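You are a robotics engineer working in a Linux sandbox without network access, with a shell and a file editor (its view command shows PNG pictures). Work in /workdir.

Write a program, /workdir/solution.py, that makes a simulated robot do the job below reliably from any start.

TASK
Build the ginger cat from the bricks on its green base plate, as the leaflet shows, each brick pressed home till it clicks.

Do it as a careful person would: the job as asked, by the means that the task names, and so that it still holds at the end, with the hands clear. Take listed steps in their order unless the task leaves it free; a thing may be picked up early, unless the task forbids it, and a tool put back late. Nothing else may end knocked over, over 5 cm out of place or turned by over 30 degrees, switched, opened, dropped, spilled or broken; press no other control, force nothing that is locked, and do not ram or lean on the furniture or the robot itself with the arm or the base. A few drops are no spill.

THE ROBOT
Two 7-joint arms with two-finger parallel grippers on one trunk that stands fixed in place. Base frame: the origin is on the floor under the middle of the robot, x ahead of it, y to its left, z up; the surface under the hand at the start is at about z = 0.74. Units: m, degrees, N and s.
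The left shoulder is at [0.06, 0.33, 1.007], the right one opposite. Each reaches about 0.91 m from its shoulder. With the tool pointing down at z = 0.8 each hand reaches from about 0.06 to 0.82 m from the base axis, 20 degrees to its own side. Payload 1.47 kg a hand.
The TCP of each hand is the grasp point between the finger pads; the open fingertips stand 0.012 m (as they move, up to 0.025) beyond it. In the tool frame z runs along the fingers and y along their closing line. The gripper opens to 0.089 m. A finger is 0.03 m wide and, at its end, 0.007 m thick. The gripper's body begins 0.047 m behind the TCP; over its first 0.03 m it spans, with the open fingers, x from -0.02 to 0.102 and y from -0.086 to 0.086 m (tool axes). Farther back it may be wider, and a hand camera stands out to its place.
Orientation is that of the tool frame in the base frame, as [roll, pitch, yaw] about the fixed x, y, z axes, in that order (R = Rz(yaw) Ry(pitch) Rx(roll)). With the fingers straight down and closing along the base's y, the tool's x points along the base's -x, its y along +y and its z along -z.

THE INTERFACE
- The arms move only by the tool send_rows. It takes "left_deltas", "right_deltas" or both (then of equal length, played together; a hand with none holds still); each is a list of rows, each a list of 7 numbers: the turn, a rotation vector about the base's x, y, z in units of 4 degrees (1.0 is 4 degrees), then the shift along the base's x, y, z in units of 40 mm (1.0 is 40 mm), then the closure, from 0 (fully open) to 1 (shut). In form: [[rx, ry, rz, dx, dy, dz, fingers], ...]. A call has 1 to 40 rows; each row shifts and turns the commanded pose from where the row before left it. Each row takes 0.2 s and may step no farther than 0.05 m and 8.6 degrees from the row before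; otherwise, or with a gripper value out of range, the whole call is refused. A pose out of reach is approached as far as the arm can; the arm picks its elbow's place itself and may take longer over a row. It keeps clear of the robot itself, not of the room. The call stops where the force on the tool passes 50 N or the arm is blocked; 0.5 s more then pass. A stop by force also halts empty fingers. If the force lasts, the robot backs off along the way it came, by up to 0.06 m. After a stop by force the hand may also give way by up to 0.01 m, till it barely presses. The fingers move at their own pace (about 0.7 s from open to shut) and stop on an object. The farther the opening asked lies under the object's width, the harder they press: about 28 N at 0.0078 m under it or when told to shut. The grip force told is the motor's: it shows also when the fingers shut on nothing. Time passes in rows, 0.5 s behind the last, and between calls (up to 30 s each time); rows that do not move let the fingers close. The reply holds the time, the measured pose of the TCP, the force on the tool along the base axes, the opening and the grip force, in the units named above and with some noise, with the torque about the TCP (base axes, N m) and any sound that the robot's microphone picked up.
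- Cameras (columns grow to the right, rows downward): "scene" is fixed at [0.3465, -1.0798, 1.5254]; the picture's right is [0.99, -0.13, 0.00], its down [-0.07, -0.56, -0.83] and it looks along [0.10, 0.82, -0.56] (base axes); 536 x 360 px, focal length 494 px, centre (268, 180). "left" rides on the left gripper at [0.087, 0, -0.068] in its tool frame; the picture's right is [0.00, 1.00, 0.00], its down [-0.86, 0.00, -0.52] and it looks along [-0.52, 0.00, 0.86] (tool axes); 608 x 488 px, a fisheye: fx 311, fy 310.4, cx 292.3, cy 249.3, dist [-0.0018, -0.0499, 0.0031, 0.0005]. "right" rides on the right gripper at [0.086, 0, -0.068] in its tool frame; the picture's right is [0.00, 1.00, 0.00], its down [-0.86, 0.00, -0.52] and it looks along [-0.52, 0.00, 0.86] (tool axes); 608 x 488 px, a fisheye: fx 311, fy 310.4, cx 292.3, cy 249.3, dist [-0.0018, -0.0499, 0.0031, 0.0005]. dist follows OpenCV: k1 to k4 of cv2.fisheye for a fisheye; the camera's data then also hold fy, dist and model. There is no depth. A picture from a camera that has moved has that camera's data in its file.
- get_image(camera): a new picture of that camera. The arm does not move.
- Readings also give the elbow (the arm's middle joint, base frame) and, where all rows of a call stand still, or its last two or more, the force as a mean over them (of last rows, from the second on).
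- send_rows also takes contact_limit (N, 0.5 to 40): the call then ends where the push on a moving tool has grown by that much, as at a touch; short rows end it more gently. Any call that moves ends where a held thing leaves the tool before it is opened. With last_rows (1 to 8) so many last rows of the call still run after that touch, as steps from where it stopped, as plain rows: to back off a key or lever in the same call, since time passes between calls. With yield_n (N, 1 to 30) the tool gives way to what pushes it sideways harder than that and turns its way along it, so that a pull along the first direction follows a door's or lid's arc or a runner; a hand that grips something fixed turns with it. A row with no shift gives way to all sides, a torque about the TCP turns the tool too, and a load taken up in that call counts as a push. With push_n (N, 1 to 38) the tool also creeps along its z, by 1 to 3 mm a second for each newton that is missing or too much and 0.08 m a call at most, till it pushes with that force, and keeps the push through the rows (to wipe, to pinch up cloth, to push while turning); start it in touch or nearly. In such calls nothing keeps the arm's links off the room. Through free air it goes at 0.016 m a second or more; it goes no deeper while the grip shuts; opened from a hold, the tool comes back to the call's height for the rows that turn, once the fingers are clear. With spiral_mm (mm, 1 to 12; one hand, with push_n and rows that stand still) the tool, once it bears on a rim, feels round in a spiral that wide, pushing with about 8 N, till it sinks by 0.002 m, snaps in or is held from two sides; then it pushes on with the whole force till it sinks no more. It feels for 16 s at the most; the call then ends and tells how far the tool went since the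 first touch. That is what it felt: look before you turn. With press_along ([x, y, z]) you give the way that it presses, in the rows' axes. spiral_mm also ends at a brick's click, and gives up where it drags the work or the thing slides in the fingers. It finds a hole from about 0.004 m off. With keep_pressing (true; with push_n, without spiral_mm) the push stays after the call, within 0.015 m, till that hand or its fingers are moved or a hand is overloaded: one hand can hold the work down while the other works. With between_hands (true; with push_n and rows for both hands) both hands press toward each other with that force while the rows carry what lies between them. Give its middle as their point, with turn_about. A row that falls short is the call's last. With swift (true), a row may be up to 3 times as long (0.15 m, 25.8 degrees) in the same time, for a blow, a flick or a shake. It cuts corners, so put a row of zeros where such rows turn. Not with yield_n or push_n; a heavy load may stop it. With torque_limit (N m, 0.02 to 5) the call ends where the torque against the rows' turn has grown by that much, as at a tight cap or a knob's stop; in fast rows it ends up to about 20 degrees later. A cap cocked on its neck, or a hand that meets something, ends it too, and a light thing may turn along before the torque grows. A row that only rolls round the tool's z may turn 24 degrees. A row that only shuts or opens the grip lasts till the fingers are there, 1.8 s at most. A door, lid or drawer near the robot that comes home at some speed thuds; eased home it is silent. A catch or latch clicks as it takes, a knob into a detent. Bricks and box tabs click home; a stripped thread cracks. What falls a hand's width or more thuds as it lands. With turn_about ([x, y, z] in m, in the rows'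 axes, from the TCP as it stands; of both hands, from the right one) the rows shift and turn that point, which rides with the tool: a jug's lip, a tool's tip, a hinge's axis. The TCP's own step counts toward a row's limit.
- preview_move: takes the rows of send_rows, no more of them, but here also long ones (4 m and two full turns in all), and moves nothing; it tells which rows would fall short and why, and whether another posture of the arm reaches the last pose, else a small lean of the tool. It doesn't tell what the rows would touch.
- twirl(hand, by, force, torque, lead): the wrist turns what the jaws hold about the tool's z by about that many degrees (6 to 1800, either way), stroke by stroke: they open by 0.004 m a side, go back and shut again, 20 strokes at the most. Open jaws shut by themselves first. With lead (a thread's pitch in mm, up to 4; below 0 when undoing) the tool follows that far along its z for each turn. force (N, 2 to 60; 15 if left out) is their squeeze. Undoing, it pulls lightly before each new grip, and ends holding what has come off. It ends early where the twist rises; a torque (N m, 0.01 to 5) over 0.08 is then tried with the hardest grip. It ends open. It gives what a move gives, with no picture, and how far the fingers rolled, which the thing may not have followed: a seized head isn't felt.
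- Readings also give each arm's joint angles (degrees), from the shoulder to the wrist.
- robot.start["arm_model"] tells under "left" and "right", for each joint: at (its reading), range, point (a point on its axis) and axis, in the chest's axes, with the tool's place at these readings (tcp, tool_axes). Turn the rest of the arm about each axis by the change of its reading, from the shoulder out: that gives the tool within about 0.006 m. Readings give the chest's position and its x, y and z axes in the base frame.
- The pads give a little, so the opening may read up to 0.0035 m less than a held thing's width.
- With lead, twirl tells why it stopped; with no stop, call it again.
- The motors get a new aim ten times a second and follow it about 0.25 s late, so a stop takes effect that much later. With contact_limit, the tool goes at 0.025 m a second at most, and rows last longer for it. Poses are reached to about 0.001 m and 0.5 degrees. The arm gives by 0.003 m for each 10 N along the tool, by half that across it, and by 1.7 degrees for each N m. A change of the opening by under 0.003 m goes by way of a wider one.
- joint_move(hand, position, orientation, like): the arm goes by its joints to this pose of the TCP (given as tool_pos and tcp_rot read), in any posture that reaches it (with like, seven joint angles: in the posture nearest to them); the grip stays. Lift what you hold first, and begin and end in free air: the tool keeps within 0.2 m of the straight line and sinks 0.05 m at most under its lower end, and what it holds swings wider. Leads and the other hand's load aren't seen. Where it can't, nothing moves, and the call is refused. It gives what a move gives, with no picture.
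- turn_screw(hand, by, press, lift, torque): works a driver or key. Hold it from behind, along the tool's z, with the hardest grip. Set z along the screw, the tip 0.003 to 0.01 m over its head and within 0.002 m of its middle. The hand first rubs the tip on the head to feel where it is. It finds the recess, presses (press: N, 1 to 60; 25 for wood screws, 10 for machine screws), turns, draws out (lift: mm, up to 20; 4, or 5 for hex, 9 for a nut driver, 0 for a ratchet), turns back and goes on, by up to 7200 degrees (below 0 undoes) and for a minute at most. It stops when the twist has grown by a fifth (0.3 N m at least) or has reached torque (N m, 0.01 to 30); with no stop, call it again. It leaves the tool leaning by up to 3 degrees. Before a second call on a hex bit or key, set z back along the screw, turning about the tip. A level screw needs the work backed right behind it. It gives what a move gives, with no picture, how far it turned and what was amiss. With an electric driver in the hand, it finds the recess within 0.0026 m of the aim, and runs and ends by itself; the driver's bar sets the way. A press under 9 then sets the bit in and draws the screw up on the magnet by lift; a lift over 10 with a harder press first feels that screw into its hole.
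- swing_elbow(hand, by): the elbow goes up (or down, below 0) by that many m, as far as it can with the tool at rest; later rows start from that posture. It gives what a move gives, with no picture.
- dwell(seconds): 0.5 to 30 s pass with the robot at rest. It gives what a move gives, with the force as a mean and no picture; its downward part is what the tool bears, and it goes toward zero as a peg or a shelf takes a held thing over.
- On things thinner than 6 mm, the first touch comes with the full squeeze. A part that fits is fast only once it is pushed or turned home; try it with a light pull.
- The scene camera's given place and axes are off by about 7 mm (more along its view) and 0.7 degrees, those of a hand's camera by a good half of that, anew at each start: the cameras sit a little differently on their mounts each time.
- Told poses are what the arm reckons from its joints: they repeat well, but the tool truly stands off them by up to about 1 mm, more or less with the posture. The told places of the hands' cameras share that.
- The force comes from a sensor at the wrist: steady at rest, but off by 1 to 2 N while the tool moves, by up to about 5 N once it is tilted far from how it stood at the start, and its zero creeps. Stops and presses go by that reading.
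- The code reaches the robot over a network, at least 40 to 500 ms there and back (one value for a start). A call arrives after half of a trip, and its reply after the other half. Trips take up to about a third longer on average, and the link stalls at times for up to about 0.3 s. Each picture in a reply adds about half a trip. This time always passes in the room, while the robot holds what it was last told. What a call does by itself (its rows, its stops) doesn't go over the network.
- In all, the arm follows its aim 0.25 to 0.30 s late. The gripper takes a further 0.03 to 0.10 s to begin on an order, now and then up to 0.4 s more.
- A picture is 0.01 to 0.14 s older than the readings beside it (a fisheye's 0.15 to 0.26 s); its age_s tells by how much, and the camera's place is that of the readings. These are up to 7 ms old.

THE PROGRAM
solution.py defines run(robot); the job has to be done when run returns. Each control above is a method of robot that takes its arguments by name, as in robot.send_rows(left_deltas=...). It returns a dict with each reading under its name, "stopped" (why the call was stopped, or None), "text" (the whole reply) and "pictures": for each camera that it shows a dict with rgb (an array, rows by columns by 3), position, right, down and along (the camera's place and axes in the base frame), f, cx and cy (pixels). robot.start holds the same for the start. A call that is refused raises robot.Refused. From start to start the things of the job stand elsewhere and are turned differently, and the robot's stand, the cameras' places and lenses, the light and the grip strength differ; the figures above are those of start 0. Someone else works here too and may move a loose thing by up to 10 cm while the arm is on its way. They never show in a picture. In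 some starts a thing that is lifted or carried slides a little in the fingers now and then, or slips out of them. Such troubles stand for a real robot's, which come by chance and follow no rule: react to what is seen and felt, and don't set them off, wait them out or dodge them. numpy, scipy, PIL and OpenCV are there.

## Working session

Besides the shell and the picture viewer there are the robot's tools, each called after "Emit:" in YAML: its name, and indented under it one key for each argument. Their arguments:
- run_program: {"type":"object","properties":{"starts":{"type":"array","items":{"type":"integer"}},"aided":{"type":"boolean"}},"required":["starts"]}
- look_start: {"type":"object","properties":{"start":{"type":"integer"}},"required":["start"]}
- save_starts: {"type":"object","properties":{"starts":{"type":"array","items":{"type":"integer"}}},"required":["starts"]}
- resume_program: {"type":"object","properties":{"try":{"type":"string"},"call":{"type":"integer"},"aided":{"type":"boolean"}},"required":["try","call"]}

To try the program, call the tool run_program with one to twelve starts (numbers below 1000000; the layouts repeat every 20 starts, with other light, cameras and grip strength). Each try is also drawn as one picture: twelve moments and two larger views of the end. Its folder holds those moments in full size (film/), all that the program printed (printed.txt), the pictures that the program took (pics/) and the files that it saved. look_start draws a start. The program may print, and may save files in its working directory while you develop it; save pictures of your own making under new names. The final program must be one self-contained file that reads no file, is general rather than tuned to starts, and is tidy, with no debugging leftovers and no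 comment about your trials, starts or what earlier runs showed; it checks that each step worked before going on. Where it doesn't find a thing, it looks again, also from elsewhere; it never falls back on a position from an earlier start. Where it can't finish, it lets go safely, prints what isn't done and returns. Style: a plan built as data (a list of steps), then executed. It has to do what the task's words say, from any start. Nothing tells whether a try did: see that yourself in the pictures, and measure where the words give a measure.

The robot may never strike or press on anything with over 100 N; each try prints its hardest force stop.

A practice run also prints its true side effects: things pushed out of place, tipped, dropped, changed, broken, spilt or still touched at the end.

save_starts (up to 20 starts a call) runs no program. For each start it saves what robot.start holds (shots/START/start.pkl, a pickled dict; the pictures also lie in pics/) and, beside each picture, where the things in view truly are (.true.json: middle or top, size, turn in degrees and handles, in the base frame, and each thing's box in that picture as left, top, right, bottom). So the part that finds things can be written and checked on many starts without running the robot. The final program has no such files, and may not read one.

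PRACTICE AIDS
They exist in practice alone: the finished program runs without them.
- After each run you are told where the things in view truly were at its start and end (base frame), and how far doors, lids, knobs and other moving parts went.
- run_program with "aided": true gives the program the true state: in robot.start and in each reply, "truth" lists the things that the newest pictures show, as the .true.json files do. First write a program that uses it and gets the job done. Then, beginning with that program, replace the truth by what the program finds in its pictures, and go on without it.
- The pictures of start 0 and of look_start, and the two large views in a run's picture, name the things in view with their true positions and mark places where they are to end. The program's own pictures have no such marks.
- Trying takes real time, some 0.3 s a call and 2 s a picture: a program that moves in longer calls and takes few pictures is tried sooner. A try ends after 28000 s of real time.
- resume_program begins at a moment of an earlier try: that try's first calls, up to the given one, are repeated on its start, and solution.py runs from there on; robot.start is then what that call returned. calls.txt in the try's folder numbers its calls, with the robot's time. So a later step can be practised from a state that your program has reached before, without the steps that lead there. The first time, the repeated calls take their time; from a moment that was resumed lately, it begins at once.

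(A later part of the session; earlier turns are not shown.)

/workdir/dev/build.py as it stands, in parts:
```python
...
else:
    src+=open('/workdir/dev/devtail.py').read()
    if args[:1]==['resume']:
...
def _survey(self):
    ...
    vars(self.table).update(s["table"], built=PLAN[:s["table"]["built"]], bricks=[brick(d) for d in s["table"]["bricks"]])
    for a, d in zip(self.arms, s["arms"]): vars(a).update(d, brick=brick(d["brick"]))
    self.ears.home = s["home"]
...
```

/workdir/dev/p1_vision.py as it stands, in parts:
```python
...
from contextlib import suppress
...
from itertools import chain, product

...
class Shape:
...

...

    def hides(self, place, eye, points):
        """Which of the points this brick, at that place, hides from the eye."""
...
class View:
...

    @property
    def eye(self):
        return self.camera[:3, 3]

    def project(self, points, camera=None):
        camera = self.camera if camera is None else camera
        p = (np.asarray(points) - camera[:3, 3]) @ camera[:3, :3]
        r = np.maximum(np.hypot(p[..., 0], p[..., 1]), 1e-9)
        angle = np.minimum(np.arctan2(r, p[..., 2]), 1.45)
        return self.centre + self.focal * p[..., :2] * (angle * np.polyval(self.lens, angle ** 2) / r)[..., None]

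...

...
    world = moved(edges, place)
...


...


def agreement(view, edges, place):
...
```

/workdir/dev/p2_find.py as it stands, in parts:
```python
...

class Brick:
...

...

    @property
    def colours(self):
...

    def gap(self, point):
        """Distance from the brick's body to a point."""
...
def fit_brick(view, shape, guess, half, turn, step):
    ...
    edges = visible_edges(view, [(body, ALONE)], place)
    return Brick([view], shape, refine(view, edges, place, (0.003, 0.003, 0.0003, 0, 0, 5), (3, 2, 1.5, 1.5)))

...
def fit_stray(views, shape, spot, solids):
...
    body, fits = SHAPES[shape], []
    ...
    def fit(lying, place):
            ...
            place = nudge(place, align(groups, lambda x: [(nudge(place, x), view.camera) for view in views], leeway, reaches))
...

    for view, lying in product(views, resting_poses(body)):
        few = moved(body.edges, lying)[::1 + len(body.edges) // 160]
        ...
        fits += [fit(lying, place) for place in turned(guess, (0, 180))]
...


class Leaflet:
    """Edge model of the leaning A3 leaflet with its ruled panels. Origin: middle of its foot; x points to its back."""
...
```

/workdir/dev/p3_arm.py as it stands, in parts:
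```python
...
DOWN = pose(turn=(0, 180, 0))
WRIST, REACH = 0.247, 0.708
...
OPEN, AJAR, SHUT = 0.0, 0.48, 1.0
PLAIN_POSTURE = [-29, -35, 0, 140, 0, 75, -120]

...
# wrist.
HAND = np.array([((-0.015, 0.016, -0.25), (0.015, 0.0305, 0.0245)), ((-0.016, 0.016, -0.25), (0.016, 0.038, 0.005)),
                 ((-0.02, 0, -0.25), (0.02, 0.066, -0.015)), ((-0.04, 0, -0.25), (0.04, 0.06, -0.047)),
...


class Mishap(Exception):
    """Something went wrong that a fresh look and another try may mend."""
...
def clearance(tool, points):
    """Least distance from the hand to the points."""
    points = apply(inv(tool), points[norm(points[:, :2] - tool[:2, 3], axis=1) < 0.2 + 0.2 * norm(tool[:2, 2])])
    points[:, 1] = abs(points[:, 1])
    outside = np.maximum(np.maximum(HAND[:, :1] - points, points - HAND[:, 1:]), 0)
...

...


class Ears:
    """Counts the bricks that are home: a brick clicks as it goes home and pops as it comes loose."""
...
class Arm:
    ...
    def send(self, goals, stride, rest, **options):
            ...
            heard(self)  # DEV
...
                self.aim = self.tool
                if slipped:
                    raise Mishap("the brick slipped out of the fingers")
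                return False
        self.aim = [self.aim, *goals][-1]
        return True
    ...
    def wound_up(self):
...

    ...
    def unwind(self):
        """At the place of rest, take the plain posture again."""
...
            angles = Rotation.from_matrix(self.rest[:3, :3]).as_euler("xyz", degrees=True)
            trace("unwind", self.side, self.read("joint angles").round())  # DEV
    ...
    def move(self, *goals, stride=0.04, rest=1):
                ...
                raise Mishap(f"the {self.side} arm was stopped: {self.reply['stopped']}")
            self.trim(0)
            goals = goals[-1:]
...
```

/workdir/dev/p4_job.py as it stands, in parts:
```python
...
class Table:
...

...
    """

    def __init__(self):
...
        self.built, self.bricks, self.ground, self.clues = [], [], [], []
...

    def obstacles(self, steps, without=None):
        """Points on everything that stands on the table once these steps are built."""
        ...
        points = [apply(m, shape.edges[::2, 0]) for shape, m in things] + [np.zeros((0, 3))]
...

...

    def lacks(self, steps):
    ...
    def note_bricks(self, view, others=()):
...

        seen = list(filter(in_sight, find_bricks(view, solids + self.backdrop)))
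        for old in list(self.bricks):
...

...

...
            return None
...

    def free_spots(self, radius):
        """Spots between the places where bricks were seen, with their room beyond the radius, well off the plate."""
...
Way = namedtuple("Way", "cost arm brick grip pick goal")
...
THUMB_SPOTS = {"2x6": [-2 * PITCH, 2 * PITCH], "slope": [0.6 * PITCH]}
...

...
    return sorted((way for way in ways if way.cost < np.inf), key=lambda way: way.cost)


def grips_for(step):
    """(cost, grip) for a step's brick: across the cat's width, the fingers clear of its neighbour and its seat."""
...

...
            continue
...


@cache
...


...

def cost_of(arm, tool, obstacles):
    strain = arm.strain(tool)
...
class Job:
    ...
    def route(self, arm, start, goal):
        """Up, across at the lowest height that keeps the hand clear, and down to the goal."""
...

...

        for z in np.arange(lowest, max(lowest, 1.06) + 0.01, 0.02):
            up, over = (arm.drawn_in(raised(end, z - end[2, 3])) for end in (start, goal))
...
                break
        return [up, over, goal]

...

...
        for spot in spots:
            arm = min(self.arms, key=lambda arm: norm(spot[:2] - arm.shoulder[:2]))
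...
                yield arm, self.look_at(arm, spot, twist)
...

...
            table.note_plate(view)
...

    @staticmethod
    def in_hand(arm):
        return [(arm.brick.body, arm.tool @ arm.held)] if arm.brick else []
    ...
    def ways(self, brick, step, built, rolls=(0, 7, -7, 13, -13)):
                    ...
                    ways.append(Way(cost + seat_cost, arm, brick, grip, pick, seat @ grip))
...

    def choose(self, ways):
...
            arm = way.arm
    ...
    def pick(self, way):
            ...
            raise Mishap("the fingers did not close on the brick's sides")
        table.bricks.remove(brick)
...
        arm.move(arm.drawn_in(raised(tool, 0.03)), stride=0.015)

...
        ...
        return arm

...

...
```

```bash
cd /workdir
python - <<'E'
import sys; sys.path.insert(0,'dev')
from ed import *
f='dev/p1_vision.py'
sub(f,'from itertools import','from functools import cache\nfrom itertools import')
between(f,'def agreement(view',None,'''def supports(view, edges, place):
    """The support that the picture gives to each edge sample of a body at a place."""
    world = moved(edges, place)
    return view.support(*view.across(world[:, 0], world[:, 1])) if len(edges) else np.zeros(0)


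def mean_of(values):
    return float(values.mean()) if len(values) >= 8 else 0.0


def agreement(view, edges, place):
    return mean_of(supports(view, edges, place))
''')
sub(f,'''    def hides(self, place''','''    def encloses(self, place, point):
        return (self.planes[:, :3] @ apply(inv(place), point) < self.planes[:, 3] + 0.002).all()

    def hides(self, place''')
f='dev/p2_find.py'
between(f,'class Brick:','    @property','''class Brick:
    """A loose brick as some views show it; votes: how much speaks for each colour, from earlier views too."""

    def __init__(self, views, shape, place, solids=()):
        self.shape, self.body, self.place, self.votes = shape, SHAPES[shape], place, None
        edges = [visible_edges(view, [(self.body, ALONE)], place, solids) for view in views]
        support = np.concatenate([supports(view, shown, place) for view, shown in zip(views, edges)])
        self.agreement = mean_of(support)
        self.studs = mean_of(support[np.concatenate(edges)[:, 0, 2] > self.body.height + 0.001])
        self.score = len(support) * (self.agreement - 0.25)
        self.distance = norm(views[0].eye - self.middle)

''')
sub(f,'''    def gap(self, point):''','''    @property
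    def points(self):
        return apply(self.place, self.body.edges[:, 0])

    @property
    def stands(self):
        """Whether it stands upright on the table."""
        return self.place[2, 2] > 0.997 and self.place[2, 3] < TABLE + 0.003

    def gap(self, point):''')
sub(f,'return Brick(view, shape, refine(','return Brick([view], shape, refine(')
sub(f,'''Stray = namedtuple("Stray", "score agreement place")


''','')
between(f,'''        count = sum(len(edges) for _, edges in groups)''','''    for view, lying in''','''        return Brick(views, shape, place @ lying, solids)

''')
sub(f,'''    return best_of(fits)


class Leaflet''','''    return best_of(brick for brick in fits if not any(other.encloses(m, brick.middle) for other, m in solids))


class Leaflet''')
sub(f,'"""The brick of this shape that lies near a spot, on any of its faces, as the views show it together."""','"""The brick of this shape, on any of its faces, that best explains the views round a spot, or None."""')

f='dev/p3_arm.py'
between(f,'# Boxes in the tool','class Mishap','''# Boxes in the tool's frame round one half of the hand with its fingers ajar: finger, its root, linkage, body, camera,
# wrist.
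HAND = np.array([((-0.015, 0.016, -0.25), (0.015, 0.0305, 0.0245)), ((-0.016, 0.016, -0.25), (0.016, 0.038, 0.005)),
                 ((-0.02, 0, -0.25), (0.02, 0.066, -0.015)), ((-0.04, 0, -0.25), (0.04, 0.06, -0.047)),
                 ((0, 0, -0.25), (0.115, 0.025, -0.047)), ((-0.07, 0, -0.33), (0.07, 0.07, -0.16))])


''')
sub(f,'axis=1) < 0.2])\n    points[:, 1]','axis=1) < 0.2 + 0.2 * norm(tool[:2, 2])])\n    points[:, 1]')
sub(f,'''class Ears:''','''def underside(tool):
    """The height of the hand's lowest point, less a margin for all but the fingers."""
    reach = HAND * tool[2, :3]
    reach[..., 1] = -abs(reach[..., 1])
    finger, *others = tool[2, 3] + reach.min(1).sum(1)
    return min(finger, min(others) - 0.004)


class Ears:''')
sub(f,'''            if self.reply["stopped"]:
                self.aim = self.tool
                return False
''','''            slipped = self.brick and self.read("opening") < 0.004
            if slipped or self.reply["stopped"]:
                self.aim = self.tool
                if slipped:
                    raise Mishap("the brick slipped out of the fingers")
                return False
''')
sub(f,'''            if self.brick and self.read("opening") < 0.004:
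                raise Mishap("the brick slipped out of the fingers")
            self.trim(0)''','''            self.trim(0)''')
sub(f,'''        if abs(self.read("joint angles")[2]) > 20:
            angles = R''','''        if abs(self.read("joint angles")[[2, 4]]).max() > 20:
            angles = R''')
sub(f,'''        """Whether the joints of the shoulder have wandered far from their plain posture."""
        return abs(self.read("joint angles")[2]) > 50''','''        """Whether the arm has wandered far from its plain posture."""
        return abs(self.read("joint angles")[[2, 4]]).max() > 50''')

f='dev/p4_job.py'
sub(f,'''    ground: spots where bricks have lain, so that there is table; clues: spots where one went missing.
''','''    ground: spots where bricks have lain, so that there is table; clues: spots where one went missing; astray: the
    step whose brick is lost and may lie anyhow.
''')
sub(f,'self.plate = self.leaflet = None','self.plate = self.leaflet = self.astray = None')
sub(f,'''    def obstacles(self, steps''','''    @property
    def backdrop(self):
        return [] if self.leaflet is None else [(LEAFLET, self.leaflet)]

    def obstacles(self, steps''')
sub(f,'''        return np.concatenate(points + ([] if self.leaflet is None else [apply(self.leaflet, LEAFLET.points)]))
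''','''        return np.concatenate(points + [apply(m, leaflet.points) for leaflet, m in self.backdrop])

    def steps_for(self, kind):
        return [step for step in PLAN[len(self.built):] if kind_of(step) == kind]
''')
sub(f,'solids + ([] if self.leaflet is None else [(LEAFLET, self.leaflet)]))))','solids + self.backdrop)))')
sub(f,'''    def free_spots(self''','''    def strays(self, views, shape, spots=None):
        """What may be a brick of this shape, lying anyhow, at these spots or anywhere in sight; the likeliest first."""
        model, doubts = self.model(self.built), self.doubts()
        known = [(brick.body, brick.place) for brick in self.bricks if brick not in doubts]
        spots = spots or stray_spots(views[0], model, known + self.backdrop)
        fits = [fit_stray(views, shape, spot, model[1:] + known) for spot in spots]
        trace("strays", len(views), [(b.middle, round(np.degrees(np.arccos(b.place[2, 2]))), b.agreement, round(b.score)) for b in fits if b and b.agreement > 0.3], "of", len(fits))  # DEV
        return sorted((brick for brick in fits if brick and brick.agreement > 0.35 and brick.score > 12),
                      key=lambda brick: -brick.score)

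    def note_stray(self, views, glimpse):
        """The brick of a glimpse, if close views show that it is there and does not stand on the table."""
        self.note_plate(views[-1])
        levels = {TABLE, TABLE + FLAT + STUD_HEIGHT, glimpse.points[:, 2].min()}
        stray = best_of(self.strays(views, glimpse.shape, [(*glimpse.middle[:2], z) for z in levels]))
        seen = [brick for view in views for brick in self.note_bricks(view)]
        if stray is None or stray.stands or stray.score < sum(brick.score for brick in seen if brick.overlaps(stray)):
            return None
        self.bricks = [brick for brick in self.bricks if not brick.overlaps(stray)]
        stray.votes = {colour: 10 * (colour == self.astray.colour) for colour in COLOURS}
        return stray

    def free_spots(self''')
sub(f,'''def cost_of(arm''','''def stray_grips(brick):
    """(cost, tool) for the grips from above on a brick that lies anyhow."""
    body, points = brick.body, brick.points
    low, high = points[:, 2].min(), points[:, 2].max()
    inner = grid(*(np.arange(start + 0.001, end, 0.002) for start, end in zip(body.corners.min(0), body.corners.max(0))))
    inner = apply(brick.place, inner[(inner @ body.planes[:, :3].T < body.planes[:, 3]).all(1)])
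    middle, reach = apply(brick.place, body.middle + STUD_HEIGHT / 2 * EZ), finger_reach(0.032)
    for closing in [*brick.place[:3, :3].T, *-brick.place[:3, :3].T]:
        width = np.ptp(points @ closing)
        if abs(closing[2]) > 0.45 or width > 0.035:
            continue
        square = hand_pose(middle, bearing(closing) - 90) @ pose(turn=-np.degrees(np.arcsin(closing[2])) * EX)
        for along, pitch, depth in product(spread(0.018, 0.006), (0, 12, -12, 25, -25, 45, 60), (0.026, 0.014)):
            tool = square @ pose((along, 0, middle[2] + depth - high), (0, pitch, 0)) @ pose(-reach * EZ)
            tool = raised(tool, max(low + 0.002 - underside(tool), 0))
            x, _, z = apply(inv(tool), inner).T
            area = np.sum((abs(x) < 0.015) & (z < reach)) * 0.002 ** 3 / width
            if area > 50e-6 and z.min() > -0.035:
                yield 200e-6 / area + (pitch / 40) ** 2, tool


@cache
def landings(shape):
    """(cost, pose) for setting a brick down: the nearer to upright it ends and the less it topples, the better."""
    body, angles, options = SHAPES[shape], range(-180, 180, 5), []
    for axis in (EX, EY):
        height = {angle: apply(grounded(body, angle * axis), body.edges[:, 0].mean(0))[2] for angle in angles}
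        for angle in angles:
            ends = {wrap(angle - 10), wrap(angle + 10)}
            for _ in angles:
                ends = {min(wrap(end - 5), end, wrap(end + 5), key=height.get) for end in ends}
            if len(ends) == 1:
                options.append((abs(min(ends)) / 6 + abs(wrap(angle - min(ends))) / 10, grounded(body, angle * axis)))
    return options


def best_landing(shape, held):
    """(cost, pose) of the best landing that keeps the hand off the table, with the brick so in the fingers."""
    grip, options = inv(held), [(np.inf, ALONE)]
    for cost, lying in landings(shape):
        tool = lying @ grip
        if tool[2, 2] < -0.37:
            fall = max(0.0005 - underside(tool), 0)
            if fall < 0.012:
                options.append((cost + fall / 0.003 + 2 * (1 + tool[2, 2]), raised(lying, fall)))
    return min(options, key=lambda option: option[0])


def cost_of(arm''')
sub(f,'''            if all(clearance(tool, obstacles) > 0.01 for tool in arm.path(up, over, 0.02, 10)):
                break
''','''            if all(map(clear, arm.path(up, over, 0.02, 10))):
                break
''')
sub(f,'''        lowest = max(start[2, 3], goal[2, 3], self.table.top + 0.044)
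''','''        lowest = max(start[2, 3], goal[2, 3], top + 0.044)

        def clear(tool):
            hangs = arm.brick and apply(tool @ arm.held, arm.brick.body.corners)[:, 2].min() < top + 0.008
            return clearance(tool, obstacles) > 0.01 and not hangs

''')
sub(f,'''        obstacles = self.table.obstacles(self.table.built)[::2]
''','''        obstacles, top = self.table.obstacles(self.table.built)[::2], self.table.top
''')
sub(f,'''    def close_views(self, spots):''','''    def close_views(self, spots, twists=(90, 220)):''')
sub(f,'for twist in (90, 220):','for twist in twists:')
sub(f,'''    @staticmethod
    def in_hand(arm):''','''    def find_stray(self):
        """The brick that has gone astray, or None once it is seen to stand on the table."""
        table, tried = self.table, []
        flanks = apply(table.plate, [0.06 * EY, -0.06 * EY])
        for _, view in chain(self.close_views(table.clues[-1:]), self.views(SURVEY, self.arms),
                             self.close_views(flanks), self.views(FURTHER, self.arms)):
            table.note_plate(view)
            for glimpse in table.strays([view], table.astray.shape):
                if sum(norm(glimpse.middle - spot) < 0.02 for spot in tried) < 2:
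                    tried.append(glimpse.middle)
                    views = [close for _, close in self.close_views([glimpse.middle], (50, 160, 270))]
                    stray = table.note_stray(views, glimpse)
                    if stray or not table.lacks(table.steps_for(kind_of(table.astray))):
                        return stray
        raise Mishap("a lost brick was not found again")

    @staticmethod
    def in_hand(arm):''')
sub(f,'''        table.bricks.remove(brick)
        arm.move(arm.drawn_in(raised(tool, 0.03)), stride=0.015)
''','''        table.bricks.remove(brick)
        brick.place = tool @ inv(way.grip)
        arm.move(arm.drawn_in(raised(tool, 0.03)), stride=0.015)

    def pick_stray(self, brick):
        """Lift a brick that lies anyhow, with the grip that lets it be set down nearest to upright; returns the arm."""
        obstacles, ways = self.table.obstacles(self.table.built), []
        for cost, tool in stray_grips(brick):
            cost += best_landing(brick.shape, inv(tool) @ brick.place)[0]
            ways += [Way(cost + cost_of(arm, tool, obstacles), arm, brick, inv(brick.place) @ tool, tool, None)
                     for arm in self.arms]
        _, arm, _, grip, tool, _ = self.choose(ways)
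        arm.closure = AJAR
        self.travel(arm, arm.drawn_in(raised(tool, 0.04)))
        if arm.feel(tool, 6) and norm((arm.tool - tool)[:3, 3]) > 0.003:
            raise Mishap("the fingers met something beside the fallen brick")
        arm.grip(SHUT)
        trace("gripped stray", arm.read("opening"), np.ptp(brick.points @ tool[:3, 1]), "tool z", tool[:3, 2], "landing", best_landing(brick.shape, inv(grip))[0])  # DEV
        if abs(arm.read("opening") - np.ptp(brick.points @ tool[:3, 1])) > 0.006:
            self.let_go(arm)
            raise Mishap("the fingers did not close on the fallen brick")
        arm.brick, arm.held = brick, inv(grip)
        arm.move(arm.drawn_in(raised(tool, 0.03)), stride=0.015)
        return arm
''')
between(f,'    def put_down(self','    def make_room(','''    def put_down(self, arm):
        """Set the held brick, upright if the grip allows, on a free spot from which it is easy to fetch."""
        table, brick = self.table, arm.brick
        step, lying = table.steps_for(brick.kind)[0], ALONE
        if table.astray:
            lying = best_landing(brick.shape, arm.held)[1]
        obstacles, options = table.obstacles(PLAN), [(200, brick.place)]

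        def promise(entry):
            spot, room = entry
            return min(room, 0.035) - 0.3 * max(max(norm(spot - a.shoulder[:2]) for a in self.arms) - 0.6, 0)

        spots = [entry for entry in table.free_spots(norm(brick.body.half)) if norm(entry[0] - arm.shoulder[:2]) < 0.68]
        for (spot, _), yaw in product(sorted(spots, key=promise)[:-13:-3], range(0, 360, 45)):
            brick.place = upright(*spot, TABLE, yaw)
            cost = cost_of(arm, brick.place @ lying @ inv(arm.held), obstacles)
            if cost < np.inf:
                onward = min([way.cost for way in self.ways(brick, step, PLAN, [0])] + [100])
                options.append((cost + onward, brick.place @ lying))
        brick.place = options[0][1]
        for _, place in sorted(options, key=lambda option: option[0]):
            tool = place @ inv(arm.held)
            if not arm.reaches(self.route(arm, arm.tool, tool)):
                continue
            self.travel(arm, arm.drawn_in(raised(tool, LOOK)))
            if not table.astray:
                view = arm.look()
                self.note_held(arm, view)
                table.note_bricks(view, self.in_hand(arm))
            brick.place = place
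            if brick.gap(table.obstacles(table.built)).min() < 0.006:
                continue
            trace("put down", arm.side, brick.kind, place[:2, 3], yaw_of(place), "lying", turn_of(lying), "tool z", tool[:3, 2], arm.read("joint angles").round())  # DEV
            tool = place @ inv(arm.held)
            arm.move(raised(tool, 0.03), stride=0.02)
            arm.feel(raised(tool, -min(0.002, underside(tool) - TABLE)), 4)
            if table.astray:
                table.clues.append(brick.middle)
            else:
                table.bricks.append(brick)
            self.let_go(arm)
            return
        raise Mishap("there is no free spot for the brick")

    def let_go(self, arm):
        arm.brick = None
        arm.grip(AJAR)
        arm.move(arm.drawn_in(arm.tool @ pose(-0.038 * EZ)), stride=0.012, rest=2)

''')
sub(f,'''                        self.put_down(way.arm, step)

''','''                        self.put_down(way.arm)

''')
sub(f,'self.put_down(way.arm, step)','self.put_down(way.arm)')
sub(f,'''            if not bricks:
                raise Mishap("no such brick was found")
            way = self.choose(sorted((way for brick in bricks for way in self.ways(brick, step, self.table.built)),
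                                     key=lambda way: way.cost))
''','''            if not bricks:
                self.table.astray = step
                raise Mishap("no such brick stands on the table")
            way = self.choose(way for brick in bricks for way in self.ways(brick, step, self.table.built))
''')
sub(f,'''        """The first of the ways that the arm can follow to its end."""
        for way in ways[:20]:''','''        """The best of the ways that the arm can follow to its end."""
        for way in ranked(ways)[:20]:''')
sub(f,'''        return sorted((way for way in ways if way.cost < np.inf), key=lambda way: way.cost)
''','''        return ranked(ways)
''')
sub(f,'''def grips_for(step):''','''def ranked(ways):
    return sorted((way for way in ways if way.cost < np.inf), key=lambda way: way.cost)


def grips_for(step):''')
sub(f,'''        loads = [0, 4, *np.linspace(7, most, 4), most]
''','''        home, loads = self.ears.home, [0, 4, *np.linspace(7, most, 4), most]
''')
sub(f,'''            if self.ears.home >= wanted:
                break''','''            if not home <= self.ears.home < wanted:
                break''')
sub(f,'press ever harder till so many bricks are home, then ease off.','press ever harder till so many bricks are home or one comes loose, then ease off.')
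sub(f,'''        seat, aside = self.line_up(arm, step), 0
''','''        seat, aside, home = self.line_up(arm, step), 0, self.ears.home
''')
sub(f,'''            before, seat = seat, self.measure_seat(arm, step, view)
''','''            if self.ears.home < home:
                raise Mishap("a joint of the model came loose")
            before, seat = seat, self.measure_seat(arm, step, view)
''')
sub(f,'''        goal = self.over(arm, step, seat, 0.0083, -0.0002)
''','''        goal = self.over(arm, step, seat, 0.0083, -0.0002)
        goal = pose(-DRIFT * direction(bearing(arm.wrist(goal)))) @ goal
''')
sub('dev/p3_arm.py','''WRIST, REACH = 0.247, 0.708
''','''WRIST, REACH = 0.247, 0.708
DRIFT = 0.00025  # how far the hand strays outward in the last millimetres of a descent
''')
between(f,'    def free_hands(self):','    def finish(self):','''    def free_hands(self):
        for arm in self.arms:
            if arm.brick and arm.read("opening") < 0.004:
                self.table.clues.append(arm.tool[:3, 3])
                self.table.astray, arm.brick = self.table.steps_for(arm.brick.kind)[0], None
            if arm.brick:
                self.put_down(arm)
            arm.closure = min(arm.closure, AJAR)

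    def retrieve(self):
        """Get the brick that has gone astray to stand on the table; each grip turns it by a quarter at most."""
        for _ in range(5):
            brick = self.find_stray()
            if brick is None:
                self.table.astray = None
                return
            self.put_down(self.pick_stray(brick))
        raise Mishap("a fallen brick could not be set upright")

    def recover(self):
        """After a mishap: empty the hands, retrieve a fallen brick and press home what has come loose."""
        self.free_hands()
        if self.table.astray:
            self.retrieve()
        self.firm_up()

    def build(self):
        self.survey()
        for step in PLAN:
            for attempt in range(1, ATTEMPTS + 1):
                try:
                    trace("==", name_of(step))  # DEV
                    if any(arm.brick for arm in self.arms) or self.table.astray: attempt = max(attempt, 2)  # DEV
                    if attempt > 1:
                        self.recover()
                    if step not in self.table.built:
                        if step.height == 2 * BRICK:
                            self.make_room()
                        self.add(step)
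                        self.firm_up()
                    if self.ears.home != len(self.table.built): print(f"{name_of(step)}: ledger {self.ears.home} of {len(self.table.built)}")  # DEV
                    break
                except Mishap as mishap:
                    print(f"{name_of(step)}: {mishap}")
                    trace("MISHAP", mishap)  # DEV
                    if attempt == ATTEMPTS:
                        raise

''')
sub(f,'LOOK, CLOSE, RELAY = 0.055, 0.0095, 4','LOOK, CLOSE, RELAY, ATTEMPTS = 0.055, 0.0095, 4, 8')
E
cat > dev/t25.py <<'E'
from util import *
for k,b in SHAPES.items():
    for lying in resting_poses(b):
        br=Brick.__new__(Brick); br.shape,br.body,br.place=k,b,upright(.5,0,TABLE,20)@lying
        t=time.time(); G=[(c+best_landing(k,inv(tool)@br.place)[0],c,tool) for c,tool in stray_grips(br)]
        tot,c,tool=min(G,key=lambda g:g[0]); lc,ly=best_landing(k,inv(tool)@br.place); rel=ly@inv(br.place)@tool
        print(k,turn_of(lying).round(),len(G),'cost %.1f grip %.1f lean %.0f'%(tot,c,np.degrees(np.arccos(-tool[2,2]))),'-> lying',turn_of(ly).round(),'fall %.1f'%(apply(ly,b.edges[:,0])[:,2].min()*1000),'lean',np.degrees(np.arcsin(rel[2,:2])).round(),'%.1fs'%(time.time()-t))
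E
cd dev; OMP_NUM_THREADS=1 python t25.py
```

```text
2x2 [0. 0. 0.] 360 cost 0.4 grip 0.4 lean 0 -> lying [0. 0. 0.] fall 0.0 lean [-0.  0.] 0.6s
2x2 [ 0. 90.  0.] 364 cost 2.4 grip 1.3 lean 25 -> lying [0. 0. 0.] fall 0.0 lean [65.  0.] 0.4s
2x2 [  0. 180.   0.] 376 cost 17.0 grip 0.9 lean 25 -> lying [  0. -90.   0.] fall 0.0 lean [65.  0.] 0.5s
2x4 [0. 0. 0.] 196 cost 0.4 grip 0.4 lean 0 -> lying [0. 0. 0.] fall 0.0 lean [-0.  0.] 0.4s
2x4 [ 0. 90.  0.] 364 cost 2.4 grip 0.9 lean 25 -> lying [0. 5. 0.] fall 0.0 lean [60.  0.] 0.4s
2x4 [  0. 180.   0.] 196 cost 17.0 grip 0.8 lean 25 -> lying [  0. -90.   0.] fall 0.0 lean [65.  0.] 0.3s
2x4 [-90.   0.   0.] 196 cost 6.5 grip 0.6 lean 0 -> lying [-45.   0.   0.] fall 2.5 lean [-0. 45.] 0.2s
2x6 [0. 0. 0.] 196 cost 0.4 grip 0.4 lean 0 -> lying [0. 0. 0.] fall 0.0 lean [-0.  0.] 0.3s
2x6 [ 0. 90.  0.] 364 cost 2.4 grip 0.9 lean 25 -> lying [0. 5. 0.] fall 0.0 lean [60.  0.] 0.2s
2x6 [  0. 180.   0.] 192 cost 10.0 grip 2.6 lean 60 -> lying [  0. -65.   0.] fall 0.0 lean [-55.  -0.] 0.2s
2x6 [-90.   0.   0.] 192 cost 6.5 grip 0.6 lean 0 -> lying [-45.   0.   0.] fall 2.5 lean [-0. 45.] 0.1s
1x2 [0. 0. 0.] 328 cost 0.4 grip 0.4 lean 0 -> lying [0. 0. 0.] fall 0.0 lean [-0.  0.] 0.3s
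1x2 [ 0. 90.  0.] 324 cost 3.8 grip 1.6 lean 12 -> lying [ 0. 10.  0.] fall 0.0 lean [68.  0.] 0.2s
1x2 [  0. 180.   0.] 350 cost 17.0 grip 0.8 lean 25 -> lying [90.  0.  0.] fall 0.0 lean [65.  0.] 0.2s
1x2 [-90.   0.   0.] 336 cost 2.4 grip 1.3 lean 25 -> lying [0. 0. 0.] fall 0.0 lean [65.  0.] 0.2s
flat [0. 0. 0.] 72 cost 1.6 grip 1.6 lean 0 -> lying [0. 0. 0.] fall 0.0 lean [-0.  0.] 0.1s
flat [ 0. 90.  0.] 325 cost 4.6 grip 1.5 lean 12 -> lying [ 0. 15.  0.] fall 1.6 lean [63.  0.] 0.1s
flat [  0. 180.   0.] 288 cost 21.0 grip 5.2 lean 60 -> lying [  0. -85.   0.] fall 0.0 lean [-35.  -0.] 0.3s
slope [0. 0. 0.] 332 cost 0.5 grip 0.5 lean 0 -> lying [0. 0. 0.] fall 0.0 lean [-0.  0.] 0.3s
slope [ 0. 90.  0.] 364 cost 2.5 grip 1.3 lean 25 -> lying [0. 0. 0.] fall 0.0 lean [65.  0.] 0.2s
slope [  0. 136.   0.] 166 cost 6.8 grip 1.1 lean 25 -> lying [ 0. 45.  0.] fall 0.0 lean [66.  0.] 0.1s
slope [  0. 180.   0.] 374 cost 17.1 grip 0.9 lean 25 -> lying [90.  0.  0.] fall 0.0 lean [65.  0.] 0.3s
slope [ -0. -90.   0.] 339 cost 3.0 grip 1.8 lean 25 -> lying [0. 0. 0.] fall 0.0 lean [65. -0.] 0.2s
slope [-90.   0.   0.] 352 cost 2.8 grip 1.7 lean 25 -> lying [0. 0. 0.] fall 0.0 lean [65.  0.] 0.2s
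slope [90.  0.  0.] 352 cost 2.8 grip 1.7 lean 25 -> lying [0. 0. 0.] fall 0.0 lean [65. -0.] 0.2s
round [0. 0. 0.] 356 cost 0.4 grip 0.4 lean 0 -> lying [0. 0. 0.] fall 0.0 lean [-0.  0.] 0.3s
round [ 0. 90.  0.] 362 cost 2.4 grip 1.2 lean 25 -> lying [0. 0. 0.] fall 0.0 lean [65.  0.] 0.2s
round [  0. 180.   0.] 368 cost 17.1 grip 0.9 lean 25 -> lying [ 0. 90.  0.] fall 0.0 lean [65.  0.] 0.3s
```

```bash
cd /workdir
sed -i 's/if tool\[2, 2\] < -0.37:/if tool[2, 2] < -0.33:/' dev/p4_job.py
cat > dev/drop.py <<'E'

def _build(self):
    self.survey()
    table = self.table
    rng = np.random.default_rng(int(table.plate[0, 3] * 1e5))
    k = [0, 2, 4, 5, 8][rng.integers(5)]
    for step in PLAN[:k]:
        for _ in range(3):
            try:
                trace("==", name_of(step)); self.recover(); self.add(step); break
            except Mishap as m: print(m)
    todo = list(table.bricks); todo.sort(key=lambda b: (b.shape == "2x2") + rng.random() * 2.5)
    for n, brick in enumerate(todo[:6]):
        try:
            trace("==", "drop", brick.shape, "x")
            brick = min(table.bricks, key=lambda b: norm(b.middle - brick.middle))
            step = table.steps_for(brick.kind)[0]
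            way = self.choose([w for w in self.ways(brick, step._replace(beside=False), table.built) if w.goal is None])
            self.pick(way); arm = way.arm
            centre = np.mean(table.ground, 0)
            spots = sorted([s for s, room in table.free_spots(0.03) if norm(s - arm.shoulder[:2]) < 0.6 and s[0] > .3 and norm(s - table.plate[:2, 3]) > .16], key=lambda s: norm(s - centre))[:30]
            spot = spots[rng.integers(len(spots))] if spots else brick.middle[:2]
            lean = rng.uniform(55, 85); where = "table"
            if n in (1, 4):
                where = rng.choice(["plate", "plate", "cat"])
                spot = apply(table.plate, (rng.uniform(-.04, .04), rng.choice([-.038, .038]) * (where == "plate"), 0))[:2]; lean = rng.choice([0, 0, 20]) * (where == "plate")
            heading = bearing(spot - arm.shoulder[:2]) + arm.sign * 20
            z = table.top + 0.045 if where != "table" else max(0.81 + 0.0017 * (lean - 55), table.top + 0.02)
            tool = arm.drawn_in(hand_pose((*spot, z), heading))
            self.travel(arm, tool)
            leaned = tool @ pose(turn=(0, -lean, 0))
            while clearance(leaned, table.obstacles(table.built)) < .01 or underside(leaned) < TABLE + .005: leaned = raised(leaned, .005)
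            arm.send([raised(tool, leaned[2, 3] - z), leaned], 0.04, 1)
            arm.brick = None; arm.grip(0.3); arm.send([], 0, 3); arm.closure = AJAR
            arm.aim = arm.tool
            arm.move(raised(leaned, .02), raised(tool, leaned[2, 3] - z + 0.03))
            table.astray = step; table.clues.append(tool[:3, 3])
        except (Mishap, self.robot.Refused) as m:
            print(m); where = "?"
        c0 = NCALL[0]
        for attempt in range(3):
            try:
                trace("==", "recover", brick.shape, where); self.recover(); break
            except Mishap as m: print("  ", m); trace("MISHAP", m)
        print(c0, brick.kind, where, "LOST" if table.astray else "ok", NCALL[0] - c0)
        if table.astray: self.free_hands(); table.astray = None
    self.make_way(None)
Job.build = _build
Job.finish = lambda self: None
E
python dev/build.py dev/drop.py
```

```text
1855 lines
```

Emit:
run_program:
  starts: [1,4,8,13]
  aided: true

```text
start 1: the program ran to its end; ended at 405 s after 207 calls; force stops 0; side effects: none; picture: runs/018_start1/film.png
truly, at the start (base frame, m): green base plate middle [0.573, -0.074, 0.745], turned -90.0 degrees; white two-by-two brick middle [0.669, -0.151, 0.752], turned 50.0 degrees; white two-by-two brick middle [0.526, -0.427, 0.752], turned 157.0 degrees; orange two-by-two brick middle [0.435, 0.15, 0.752], turned 72.0 degrees; orange two-by-two brick middle [0.559, -0.305, 0.752], turned -117.0 degrees; orange two-by-six brick middle [0.618, 0.213, 0.752], turned 134.0 degrees; orange two-by-two brick middle [0.434, 0.047, 0.752], turned 153.0 degrees; brown two-by-two brick middle [0.678, -0.062, 0.752], turned 14.0 degrees; white two-by-two brick middle [0.38, 0.151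, 0.752], turned -171.0 degrees; orange two-by-two brick middle [0.576, 0.027, 0.752], turned 74.0 degrees; red two-by-two building plate middle [0.674, 0.115, 0.745], turned 159.0 degrees; brown two-by-two brick middle [0.521, 0.218, 0.752], turned -76.0 degrees; white two-by-four brick middle [0.477, -0.085, 0.752], turned 100.0 degrees; light green one-by-two brick middle [0.711, 0.017, 0.752], turned 68.0 degrees; orange two-by-two brick middle [0.419, -0.119, 0.752], turned -149.0 degrees; light green one-by-two brick middle [0.507, 0.085, 0.752], turned -133.0 degrees
truly, at the end (base frame, m): green base plate middle [0.569, -0.073, 0.745], turned -91.0 degrees; white two-by-two brick middle [0.669, -0.151, 0.752], turned 50.0 degrees; white two-by-two brick middle [0.569, -0.105, 0.758], turned -1.0 degrees; orange two-by-two brick middle [0.559, -0.305, 0.752], turned -117.0 degrees; orange two-by-six brick middle [0.569, -0.073, 0.797], turned 89.0 degrees; orange two-by-two brick middle [0.434, 0.047, 0.752], turned 153.0 degrees; brown two-by-two brick middle [0.678, -0.062, 0.752], turned 14.0 degrees; white two-by-two brick middle [0.57, -0.041, 0.758], turned 89.0 degrees; orange two-by-two brick middle [0.576, 0.027, 0.752], turned 74.0 degrees; red two-by-two building plate middle [0.453, 0.171, 0.756], turned 90.0 degrees; brown two-by-two brick middle [0.521, 0.218, 0.752], turned -76.0 degrees; white two-by-four brick middle [0.477, -0.085, 0.752], turned 100.0 degrees; light green one-by-two brick middle [0.711, 0.017, 0.752], turned 68.0 degrees; orange two-by-two brick middle [0.569, -0.105, 0.777], turned -91.0 degrees; light green one-by-two brick middle [0.507, 0.085, 0.752], turned -133.0 degrees; orange two-by-two sloped brick middle [0.458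, 0.291, 0.752], turned -49.0 degrees
er", brick.shape, where); self.recover(); break
    ~~~~~^^^^^^^^^^^^^^^^^^^^^^^^^^^^^^^^^^^^^
  File "solution.py", line 1763, in trace
    if a[0] == "==": snapshot()
                     ~~~~~~~~^^
  File "solution.py", line 1785, in snapshot
    STATES[NCALL[0]] = pickle.dumps(dict(home=j.ears.home, table={**vars(t), "built": len(t.built), "bricks": [plain(b) for b in t.bricks]},
                       ~~~~~~~~~~~~^^^^^^^^^^^^^^^^^^^^^^^^^^^^^^^^^^^^^^^^^^^^^^^^^^^^^^^^^^^^^^^^^^^^^^^^^^^^^^^^^^^^^^^^^^^^^^^^^^^^^^^^^
        arms=[{**{k: v for k, v in vars(a).items() if k not in ("robot", "reply", "ears")}, "brick": plain(a.brick)} for a in j.arms]))
        ^^^^^^^^^^^^^^^^^^^^^^^^^^^^^^^^^^^^^^^^^^^^^^^^^^^^^^^^^^^^^^^^^^^^^^^^^^^^^^^^^^^^^^^^^^^^^^^^^^^^^^^^^^^^^^^^^^^^^^^^^^^^^^^
_pickle.PicklingError: Can't pickle <class '<run_path>.Step'>: import of module '<run_path>' failed

built 5 calls 207 pics 45 real 573 cpu 73

start 4: the program ran to its end; ended at 548 s after 281 calls; force stops 0; side effects: none; picture: runs/018_start4/film.png
truly, at the start (base frame, m): green base plate middle [0.488, -0.043, 0.745], turned -70.0 degrees; white two-by-two brick middle [0.448, 0.078, 0.752], turned 49.0 degrees; white two-by-two brick middle [0.288, -0.186, 0.752], turned -83.0 degrees; orange two-by-two brick middle [0.372, -0.114, 0.752], turned -66.0 degrees; orange two-by-two brick middle [0.378, 0.056, 0.752], turned 52.0 degrees; orange two-by-six brick middle [0.356, 0.276, 0.752], turned 174.0 degrees; orange two-by-two brick middle [0.37, -0.271, 0.752], turned -168.0 degrees; brown two-by-two brick middle [0.493, -0.167, 0.752], turned -73.0 degrees; white two-by-two brick middle [0.245, 0.153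, 0.752], turned 73.0 degrees; orange two-by-two brick middle [0.394, -0.395, 0.752], turned 70.0 degrees; red two-by-two building plate middle [0.457, 0.242, 0.745], turned -8.0 degrees; brown two-by-two brick middle [0.498, 0.152, 0.752], turned 112.0 degrees; white two-by-four brick middle [0.478, -0.321, 0.752], turned -143.0 degrees; light green one-by-two brick middle [0.388, -0.005, 0.752], turned -44.0 degrees; orange two-by-two brick middle [0.227, -0.066, 0.752], turned 114.0 degrees; light green one-by-two brick middle [0.27, 0.057, 0.752], turned -98.0 degrees
truly, at the end (base frame, m): red two-by-two building plate middle [0.457, 0.243, 0.745], turned -8.0 degrees; white two-by-four brick middle [0.478, -0.321, 0.752], turned -143.0 degrees; light green one-by-two brick middle [0.27, 0.057, 0.752], turned -98.0 degrees; orange two-by-two sloped brick middle [0.381, 0.263, 0.752], turned -169.0 degrees; orange two-by-two sloped brick middle [0.295, -0.079, 0.752], turned 61.0 degrees; white round brick middle [0.381, -0.201, 0.752], turned 174.0 degrees; leaflet middle [0.741, -0.088, 0.873], turned -74.0 degrees
er", brick.shape, where); self.recover(); break
    ~~~~~^^^^^^^^^^^^^^^^^^^^^^^^^^^^^^^^^^^^^
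  File "solution.py", line 1763, in trace
    if a[0] == "==": snapshot()
                     ~~~~~~~~^^
  File "solution.py", line 1785, in snapshot
    STATES[NCALL[0]] = pickle.dumps(dict(home=j.ears.home, table={**vars(t), "built": len(t.built), "bricks": [plain(b) for b in t.bricks]},
                       ~~~~~~~~~~~~^^^^^^^^^^^^^^^^^^^^^^^^^^^^^^^^^^^^^^^^^^^^^^^^^^^^^^^^^^^^^^^^^^^^^^^^^^^^^^^^^^^^^^^^^^^^^^^^^^^^^^^^^
        arms=[{**{k: v for k, v in vars(a).items() if k not in ("robot", "reply", "ears")}, "brick": plain(a.brick)} for a in j.arms]))
        ^^^^^^^^^^^^^^^^^^^^^^^^^^^^^^^^^^^^^^^^^^^^^^^^^^^^^^^^^^^^^^^^^^^^^^^^^^^^^^^^^^^^^^^^^^^^^^^^^^^^^^^^^^^^^^^^^^^^^^^^^^^^^^^
_pickle.PicklingError: Can't pickle <class '<run_path>.Step'>: import of module '<run_path>' failed

built 8 calls 281 pics 56 real 747 cpu 59

start 8: the program ran to its end; ended at 617 s after 303 calls; force stops 0; side effects: none; picture: runs/018_start8/film.png
truly, at the start (base frame, m): green base plate middle [0.375, -0.067, 0.745], turned -108.0 degrees; white two-by-two brick middle [0.228, -0.147, 0.752], turned 99.0 degrees; white two-by-two brick middle [0.489, -0.11, 0.752], turned 70.0 degrees; orange two-by-two brick middle [0.428, 0.383, 0.752], turned 97.0 degrees; orange two-by-two brick middle [0.44, -0.201, 0.752], turned -151.0 degrees; orange two-by-six brick middle [0.333, 0.093, 0.752], turned 168.0 degrees; orange two-by-two brick middle [0.417, -0.34, 0.752], turned -18.0 degrees; brown two-by-two brick middle [0.464, 0.047, 0.752], turned 40.0 degrees; white two-by-two brick middle [0.295, 0.16, 0.752], turned 153.0 degrees; orange two-by-two brick middle [0.267, -0.224, 0.752], turned 62.0 degrees; red two-by-two building plate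 middle [0.325, 0.339, 0.745], turned 101.0 degrees; brown two-by-two brick middle [0.506, 0.231, 0.752], turned -125.0 degrees; white two-by-four brick middle [0.25, -0.034, 0.752], turned -106.0 degrees; light green one-by-two brick middle [0.554, 0.307, 0.752], turned -84.0 degrees; orange two-by-two brick middle [0.69, 0.165, 0.752], turned -35.0 degrees; light green one-by-two brick middle [0.593, 0.074, 0.752], turned 123.0 degrees
truly, at the end (base frame, m): green base plate middle [0.375, -0.064, 0.745], turned -108.0 degrees; white two-by-two brick middle [0.365, -0.094, 0.758], turned 162.0 degrees; white two-by-two brick middle [0.365, -0.094, 0.816], turned 162.0 degrees; orange two-by-two brick middle [0.428, 0.383, 0.752], turned 97.0 degrees; orange two-by-two brick middle [0.385, -0.033, 0.816], turned -18.0 degrees; orange two-by-six brick middle [0.375, -0.064, 0.796], turned -108.0 degrees; orange two-by-two brick middle [0.385, -0.033, 0.777], turned 162.0 degrees; brown two-by-two brick middle [0.464, 0.047, 0.752], turned 40.0 degrees; white two-by-two brick middle [0.385, -0.033, 0.758], turned -18.0 degrees; orange two-by-two brick middle [0.365, -0.094, 0.777], turned 162.0 degrees; red two-by-two building plate middle [0.325, 0.339, 0.745], turned 101.0 degrees; brown two-by-two brick middle [0.375, -0.064, 0.816], turned 162.0 degrees; white two-by-four brick middle [0.25, -0.034, 0.752], turned -106.0 degrees; light green one-by-two brick middle [0.554, 0.307, 0.752], turned -84.0 degrees; orange two-by-two brick middle [0.69, 0.165, 0.752], turned -35.0 degrees; light green one-by-two brick middle [0.593, 0.074, 0.752], turned 123.0 degrees
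er", brick.shape, where); self.recover(); break
    ~~~~~^^^^^^^^^^^^^^^^^^^^^^^^^^^^^^^^^^^^^
  File "solution.py", line 1763, in trace
    if a[0] == "==": snapshot()
                     ~~~~~~~~^^
  File "solution.py", line 1785, in snapshot
    STATES[NCALL[0]] = pickle.dumps(dict(home=j.ears.home, table={**vars(t), "built": len(t.built), "bricks": [plain(b) for b in t.bricks]},
                       ~~~~~~~~~~~~^^^^^^^^^^^^^^^^^^^^^^^^^^^^^^^^^^^^^^^^^^^^^^^^^^^^^^^^^^^^^^^^^^^^^^^^^^^^^^^^^^^^^^^^^^^^^^^^^^^^^^^^^
        arms=[{**{k: v for k, v in vars(a).items() if k not in ("robot", "reply", "ears")}, "brick": plain(a.brick)} for a in j.arms]))
        ^^^^^^^^^^^^^^^^^^^^^^^^^^^^^^^^^^^^^^^^^^^^^^^^^^^^^^^^^^^^^^^^^^^^^^^^^^^^^^^^^^^^^^^^^^^^^^^^^^^^^^^^^^^^^^^^^^^^^^^^^^^^^^^
_pickle.PicklingError: Can't pickle <class '<run_path>.Step'>: import of module '<run_path>' failed

built 8 calls 303 pics 58 real 864 cpu 57

start 13: the program ran to its end; ended at 347 s after 158 calls; force stops 0; side effects: none; picture: runs/018_start13/film.png
truly, at the start (base frame, m): green base plate middle [0.61, -0.324, 0.745], turned -159.0 degrees; white two-by-two brick middle [0.639, -0.155, 0.752], turned 3.0 degrees; white two-by-two brick middle [0.464, -0.352, 0.752], turned 90.0 degrees; orange two-by-two brick middle [0.443, 0.077, 0.752], turned 153.0 degrees; orange two-by-two brick middle [0.422, -0.452, 0.752], turned 44.0 degrees; orange two-by-six brick middle [0.566, -0.023, 0.752], turned -165.0 degrees; orange two-by-two brick middle [0.488, -0.494, 0.752], turned -166.0 degrees; brown two-by-two brick middle [0.602, -0.478, 0.752], turned -32.0 degrees; white two-by-two brick middle [0.398, 0.002, 0.752], turned -152.0 degrees; orange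 two-by-two brick middle [0.496, -0.087, 0.752], turned 29.0 degrees; red two-by-two building plate middle [0.626, 0.085, 0.745], turned -155.0 degrees; brown two-by-two brick middle [0.613, 0.178, 0.752], turned -109.0 degrees; white two-by-four brick middle [0.565, -0.135, 0.752], turned -78.0 degrees; light green one-by-two brick middle [0.358, 0.087, 0.752], turned -122.0 degrees; orange two-by-two brick middle [0.52, 0.131, 0.752], turned -14.0 degrees; light green one-by-two brick middle [0.563, 0.258, 0.752], turned -28.0 degrees
truly, at the end (base frame, m): green base plate middle [0.608, -0.325, 0.745], turned -158.0 degrees; white two-by-two brick middle [0.639, -0.155, 0.752], turned 3.0 degrees; white two-by-two brick middle [0.578, -0.337, 0.758], turned -158.0 degrees; orange two-by-two brick middle [0.443, 0.077, 0.752], turned 153.0 degrees; orange two-by-two brick middle [0.578, -0.337, 0.777], turned -158.0 degrees; orange two-by-six brick middle [0.566, -0.023, 0.752], turned -165.0 degrees; orange two-by-two brick middle [0.638, -0.313, 0.777], turned -68.0 degrees; brown two-by-two brick middle [0.602, -0.478, 0.752], turned -32.0 degrees; white two-by-two brick middle [0.638, -0.313, 0.758], turned -68.0 degrees; orange two-by-two brick middle [0.496, -0.087, 0.752], turned 29.0 degrees; red two-by-two building plate middle [0.442, -0.097, 0.745], turned 126.0 degrees; brown two-by-two brick middle [0.613, 0.178, 0.752], turned -109.0 degrees; white two-by-four brick middle [0.565, -0.135, 0.752], turned -78.0 degrees; light green one-by-two brick middle [0.358, 0.087, 0.752], turned -122.0 degrees; orange two-by-two brick middle [0.52, 0.131, 0.752], turned -14.0 degrees; light green one-by-two brick middle [0.563, 0.258, 0.752], turned -28.0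 degrees
er", brick.shape, where); self.recover(); break
    ~~~~~^^^^^^^^^^^^^^^^^^^^^^^^^^^^^^^^^^^^^
  File "solution.py", line 1763, in trace
    if a[0] == "==": snapshot()
                     ~~~~~~~~^^
  File "solution.py", line 1785, in snapshot
    STATES[NCALL[0]] = pickle.dumps(dict(home=j.ears.home, table={**vars(t), "built": len(t.built), "bricks": [plain(b) for b in t.bricks]},
                       ~~~~~~~~~~~~^^^^^^^^^^^^^^^^^^^^^^^^^^^^^^^^^^^^^^^^^^^^^^^^^^^^^^^^^^^^^^^^^^^^^^^^^^^^^^^^^^^^^^^^^^^^^^^^^^^^^^^^^
        arms=[{**{k: v for k, v in vars(a).items() if k not in ("robot", "reply", "ears")}, "brick": plain(a.brick)} for a in j.arms]))
        ^^^^^^^^^^^^^^^^^^^^^^^^^^^^^^^^^^^^^^^^^^^^^^^^^^^^^^^^^^^^^^^^^^^^^^^^^^^^^^^^^^^^^^^^^^^^^^^^^^^^^^^^^^^^^^^^^^^^^^^^^^^^^^^
_pickle.PicklingError: Can't pickle <class '<run_path>.Step'>: import of module '<run_path>' failed

built 4 calls 158 pics 36 real 490 cpu 63
```

```bash
cd /workdir; python - <<'E'
import sys; sys.path.insert(0,'dev')
from ed import *
sub('dev/devtail.py','"built": len(t.built), "bricks"','"built": len(t.built), "astray": t.astray and tuple(t.astray), "bricks"')
sub('dev/build.py','''    for a, d in zip(self.arms''','''    self.table.astray = self.table.astray and Step(*self.table.astray)
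    for a, d in zip(self.arms''')
sub('dev/devtail.py','[-900:]','[-500:]')
E
cat > dev/t26.py <<'E'
from util import *
from t24 import isstray
for s,i in eval(sys.argv[1]):
    L=load(f'017_start{s}'); l=L[i]; V=[mkview(L[i]),mkview(L[i+1])]
    T=Table(); T.plate,T.leaflet,T.built=l['plate'],l['leaflet'],PLAN[:l['built']]
    for k,p in l['bricks']:
        b=Brick(V[:1],k[1],p); b.votes={c:10*(c==k[0]) for c in COLOURS}; T.bricks.append(b)
    k=tuple(l['tag'].split()[1:]); T.astray=T.steps_for(k)[0]; t=time.time()
    print(s,i,k,[(t['centre'],t['tilt']) for t in l['truth'] if isstray(t) and kind(t)==k])
    for v in V:
        for g in T.strays([v],k[1]):
            keepb=list(T.bricks); r=T.note_stray(V,g); T.bricks=keepb
            print('   glimpse',g.middle,'%.0f %.2f %.0f'%(np.degrees(np.arccos(g.place[2,2])),g.agreement,g.score),'->',r and (r.middle,round(np.degrees(np.arccos(r.place[2,2]))),round(r.agreement,2),round(r.score)))
    print('   %.0fs'%(time.time()-t))
E
cd dev; export OMP_NUM_THREADS=1; timeout 500 python t26.py "[(0,38),(0,42),(3,64),(7,83),(12,77)]" > /tmp/a.txt 2>&1 & timeout 500 python t26.py "[(12,65),(12,81),(18,65),(18,73),(18,93),(3,96)]" > /tmp/b.txt 2>&1; wait; cat /tmp/a.txt /tmp/b.txt | cut -c1-170
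```

```text
(no output)
```

```bash
cd /workdir/dev; export OMP_NUM_THREADS=1; ls -la /tmp/a.txt /tmp/b.txt; ps aux --sort=-%cpu | head -4 | cut -c1-150; timeout 100 python -u -X faulthandler -c "
import faulthandler,sys; faulthandler.dump_traceback_later(60)
sys.argv=['x','[(0,38)]']; exec(open('t26.py').read())" 2>&1 | tail -20 | cut -c1-170
```

```text
-rw-r--r-- 1 agent agent 0 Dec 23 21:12 /tmp/a.txt
-rw-r--r-- 1 agent agent 0 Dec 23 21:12 /tmp/b.txt
USER       PID %CPU %MEM    VSZ   RSS TTY      STAT START   TIME COMMAND
root        51  0.5  0.0      0     0 ?        S    14:03   2:29 [kswapd0]
root         1  0.3  0.3  65772 13524 ?        S<Ll 14:03   1:43 /process_api --firecracker-init --addr 0.0.0.0:2024 --max-ws-buffer-size 32768 --bloc
0 38 ('lime', '1x2') [([0.668, 0.136, 0.748], 90)]
   glimpse [0.455 0.196 0.75 ] 1 0.43 22 -> None
   glimpse [0.455 0.196 0.749] 1 0.43 21 -> None
   glimpse [0.491 0.105 0.778] 89 0.41 20 -> None
   glimpse [0.52  0.126 0.758] 93 0.37 15 -> None
Timeout (0:01:00)!
Thread 0x00007f70f78a9780 (most recent call first):
  File "/workdir/dev/p1_vision.py", line 258 in project
  File "/workdir/dev/p2_find.py", line 26 in search
  File "/workdir/dev/p2_find.py", line 224 in fit_brick
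  File "/workdir/dev/p2_find.py", line 231 in identify
  File "/workdir/dev/p2_find.py", line 276 in find_bricks
  File "/workdir/dev/p4_job.py", line 92 in note_bricks
  File "/workdir/dev/p4_job.py", line 124 in note_stray
  File "<string>", line 12 in <module>
  File "<string>", line 3 in <module>
   glimpse [0.543 0.08  0.778] 90 0.39 14 -> (array([0.544, 0.079, 0.776]), 90, 0.38, 30)
   glimpse [0.493 0.105 0.786] 84 0.36 13 -> None
   glimpse [0.552 0.081 0.777] 91 0.44 23 -> (array([0.544, 0.079, 0.776]), 90, 0.38, 30)
```

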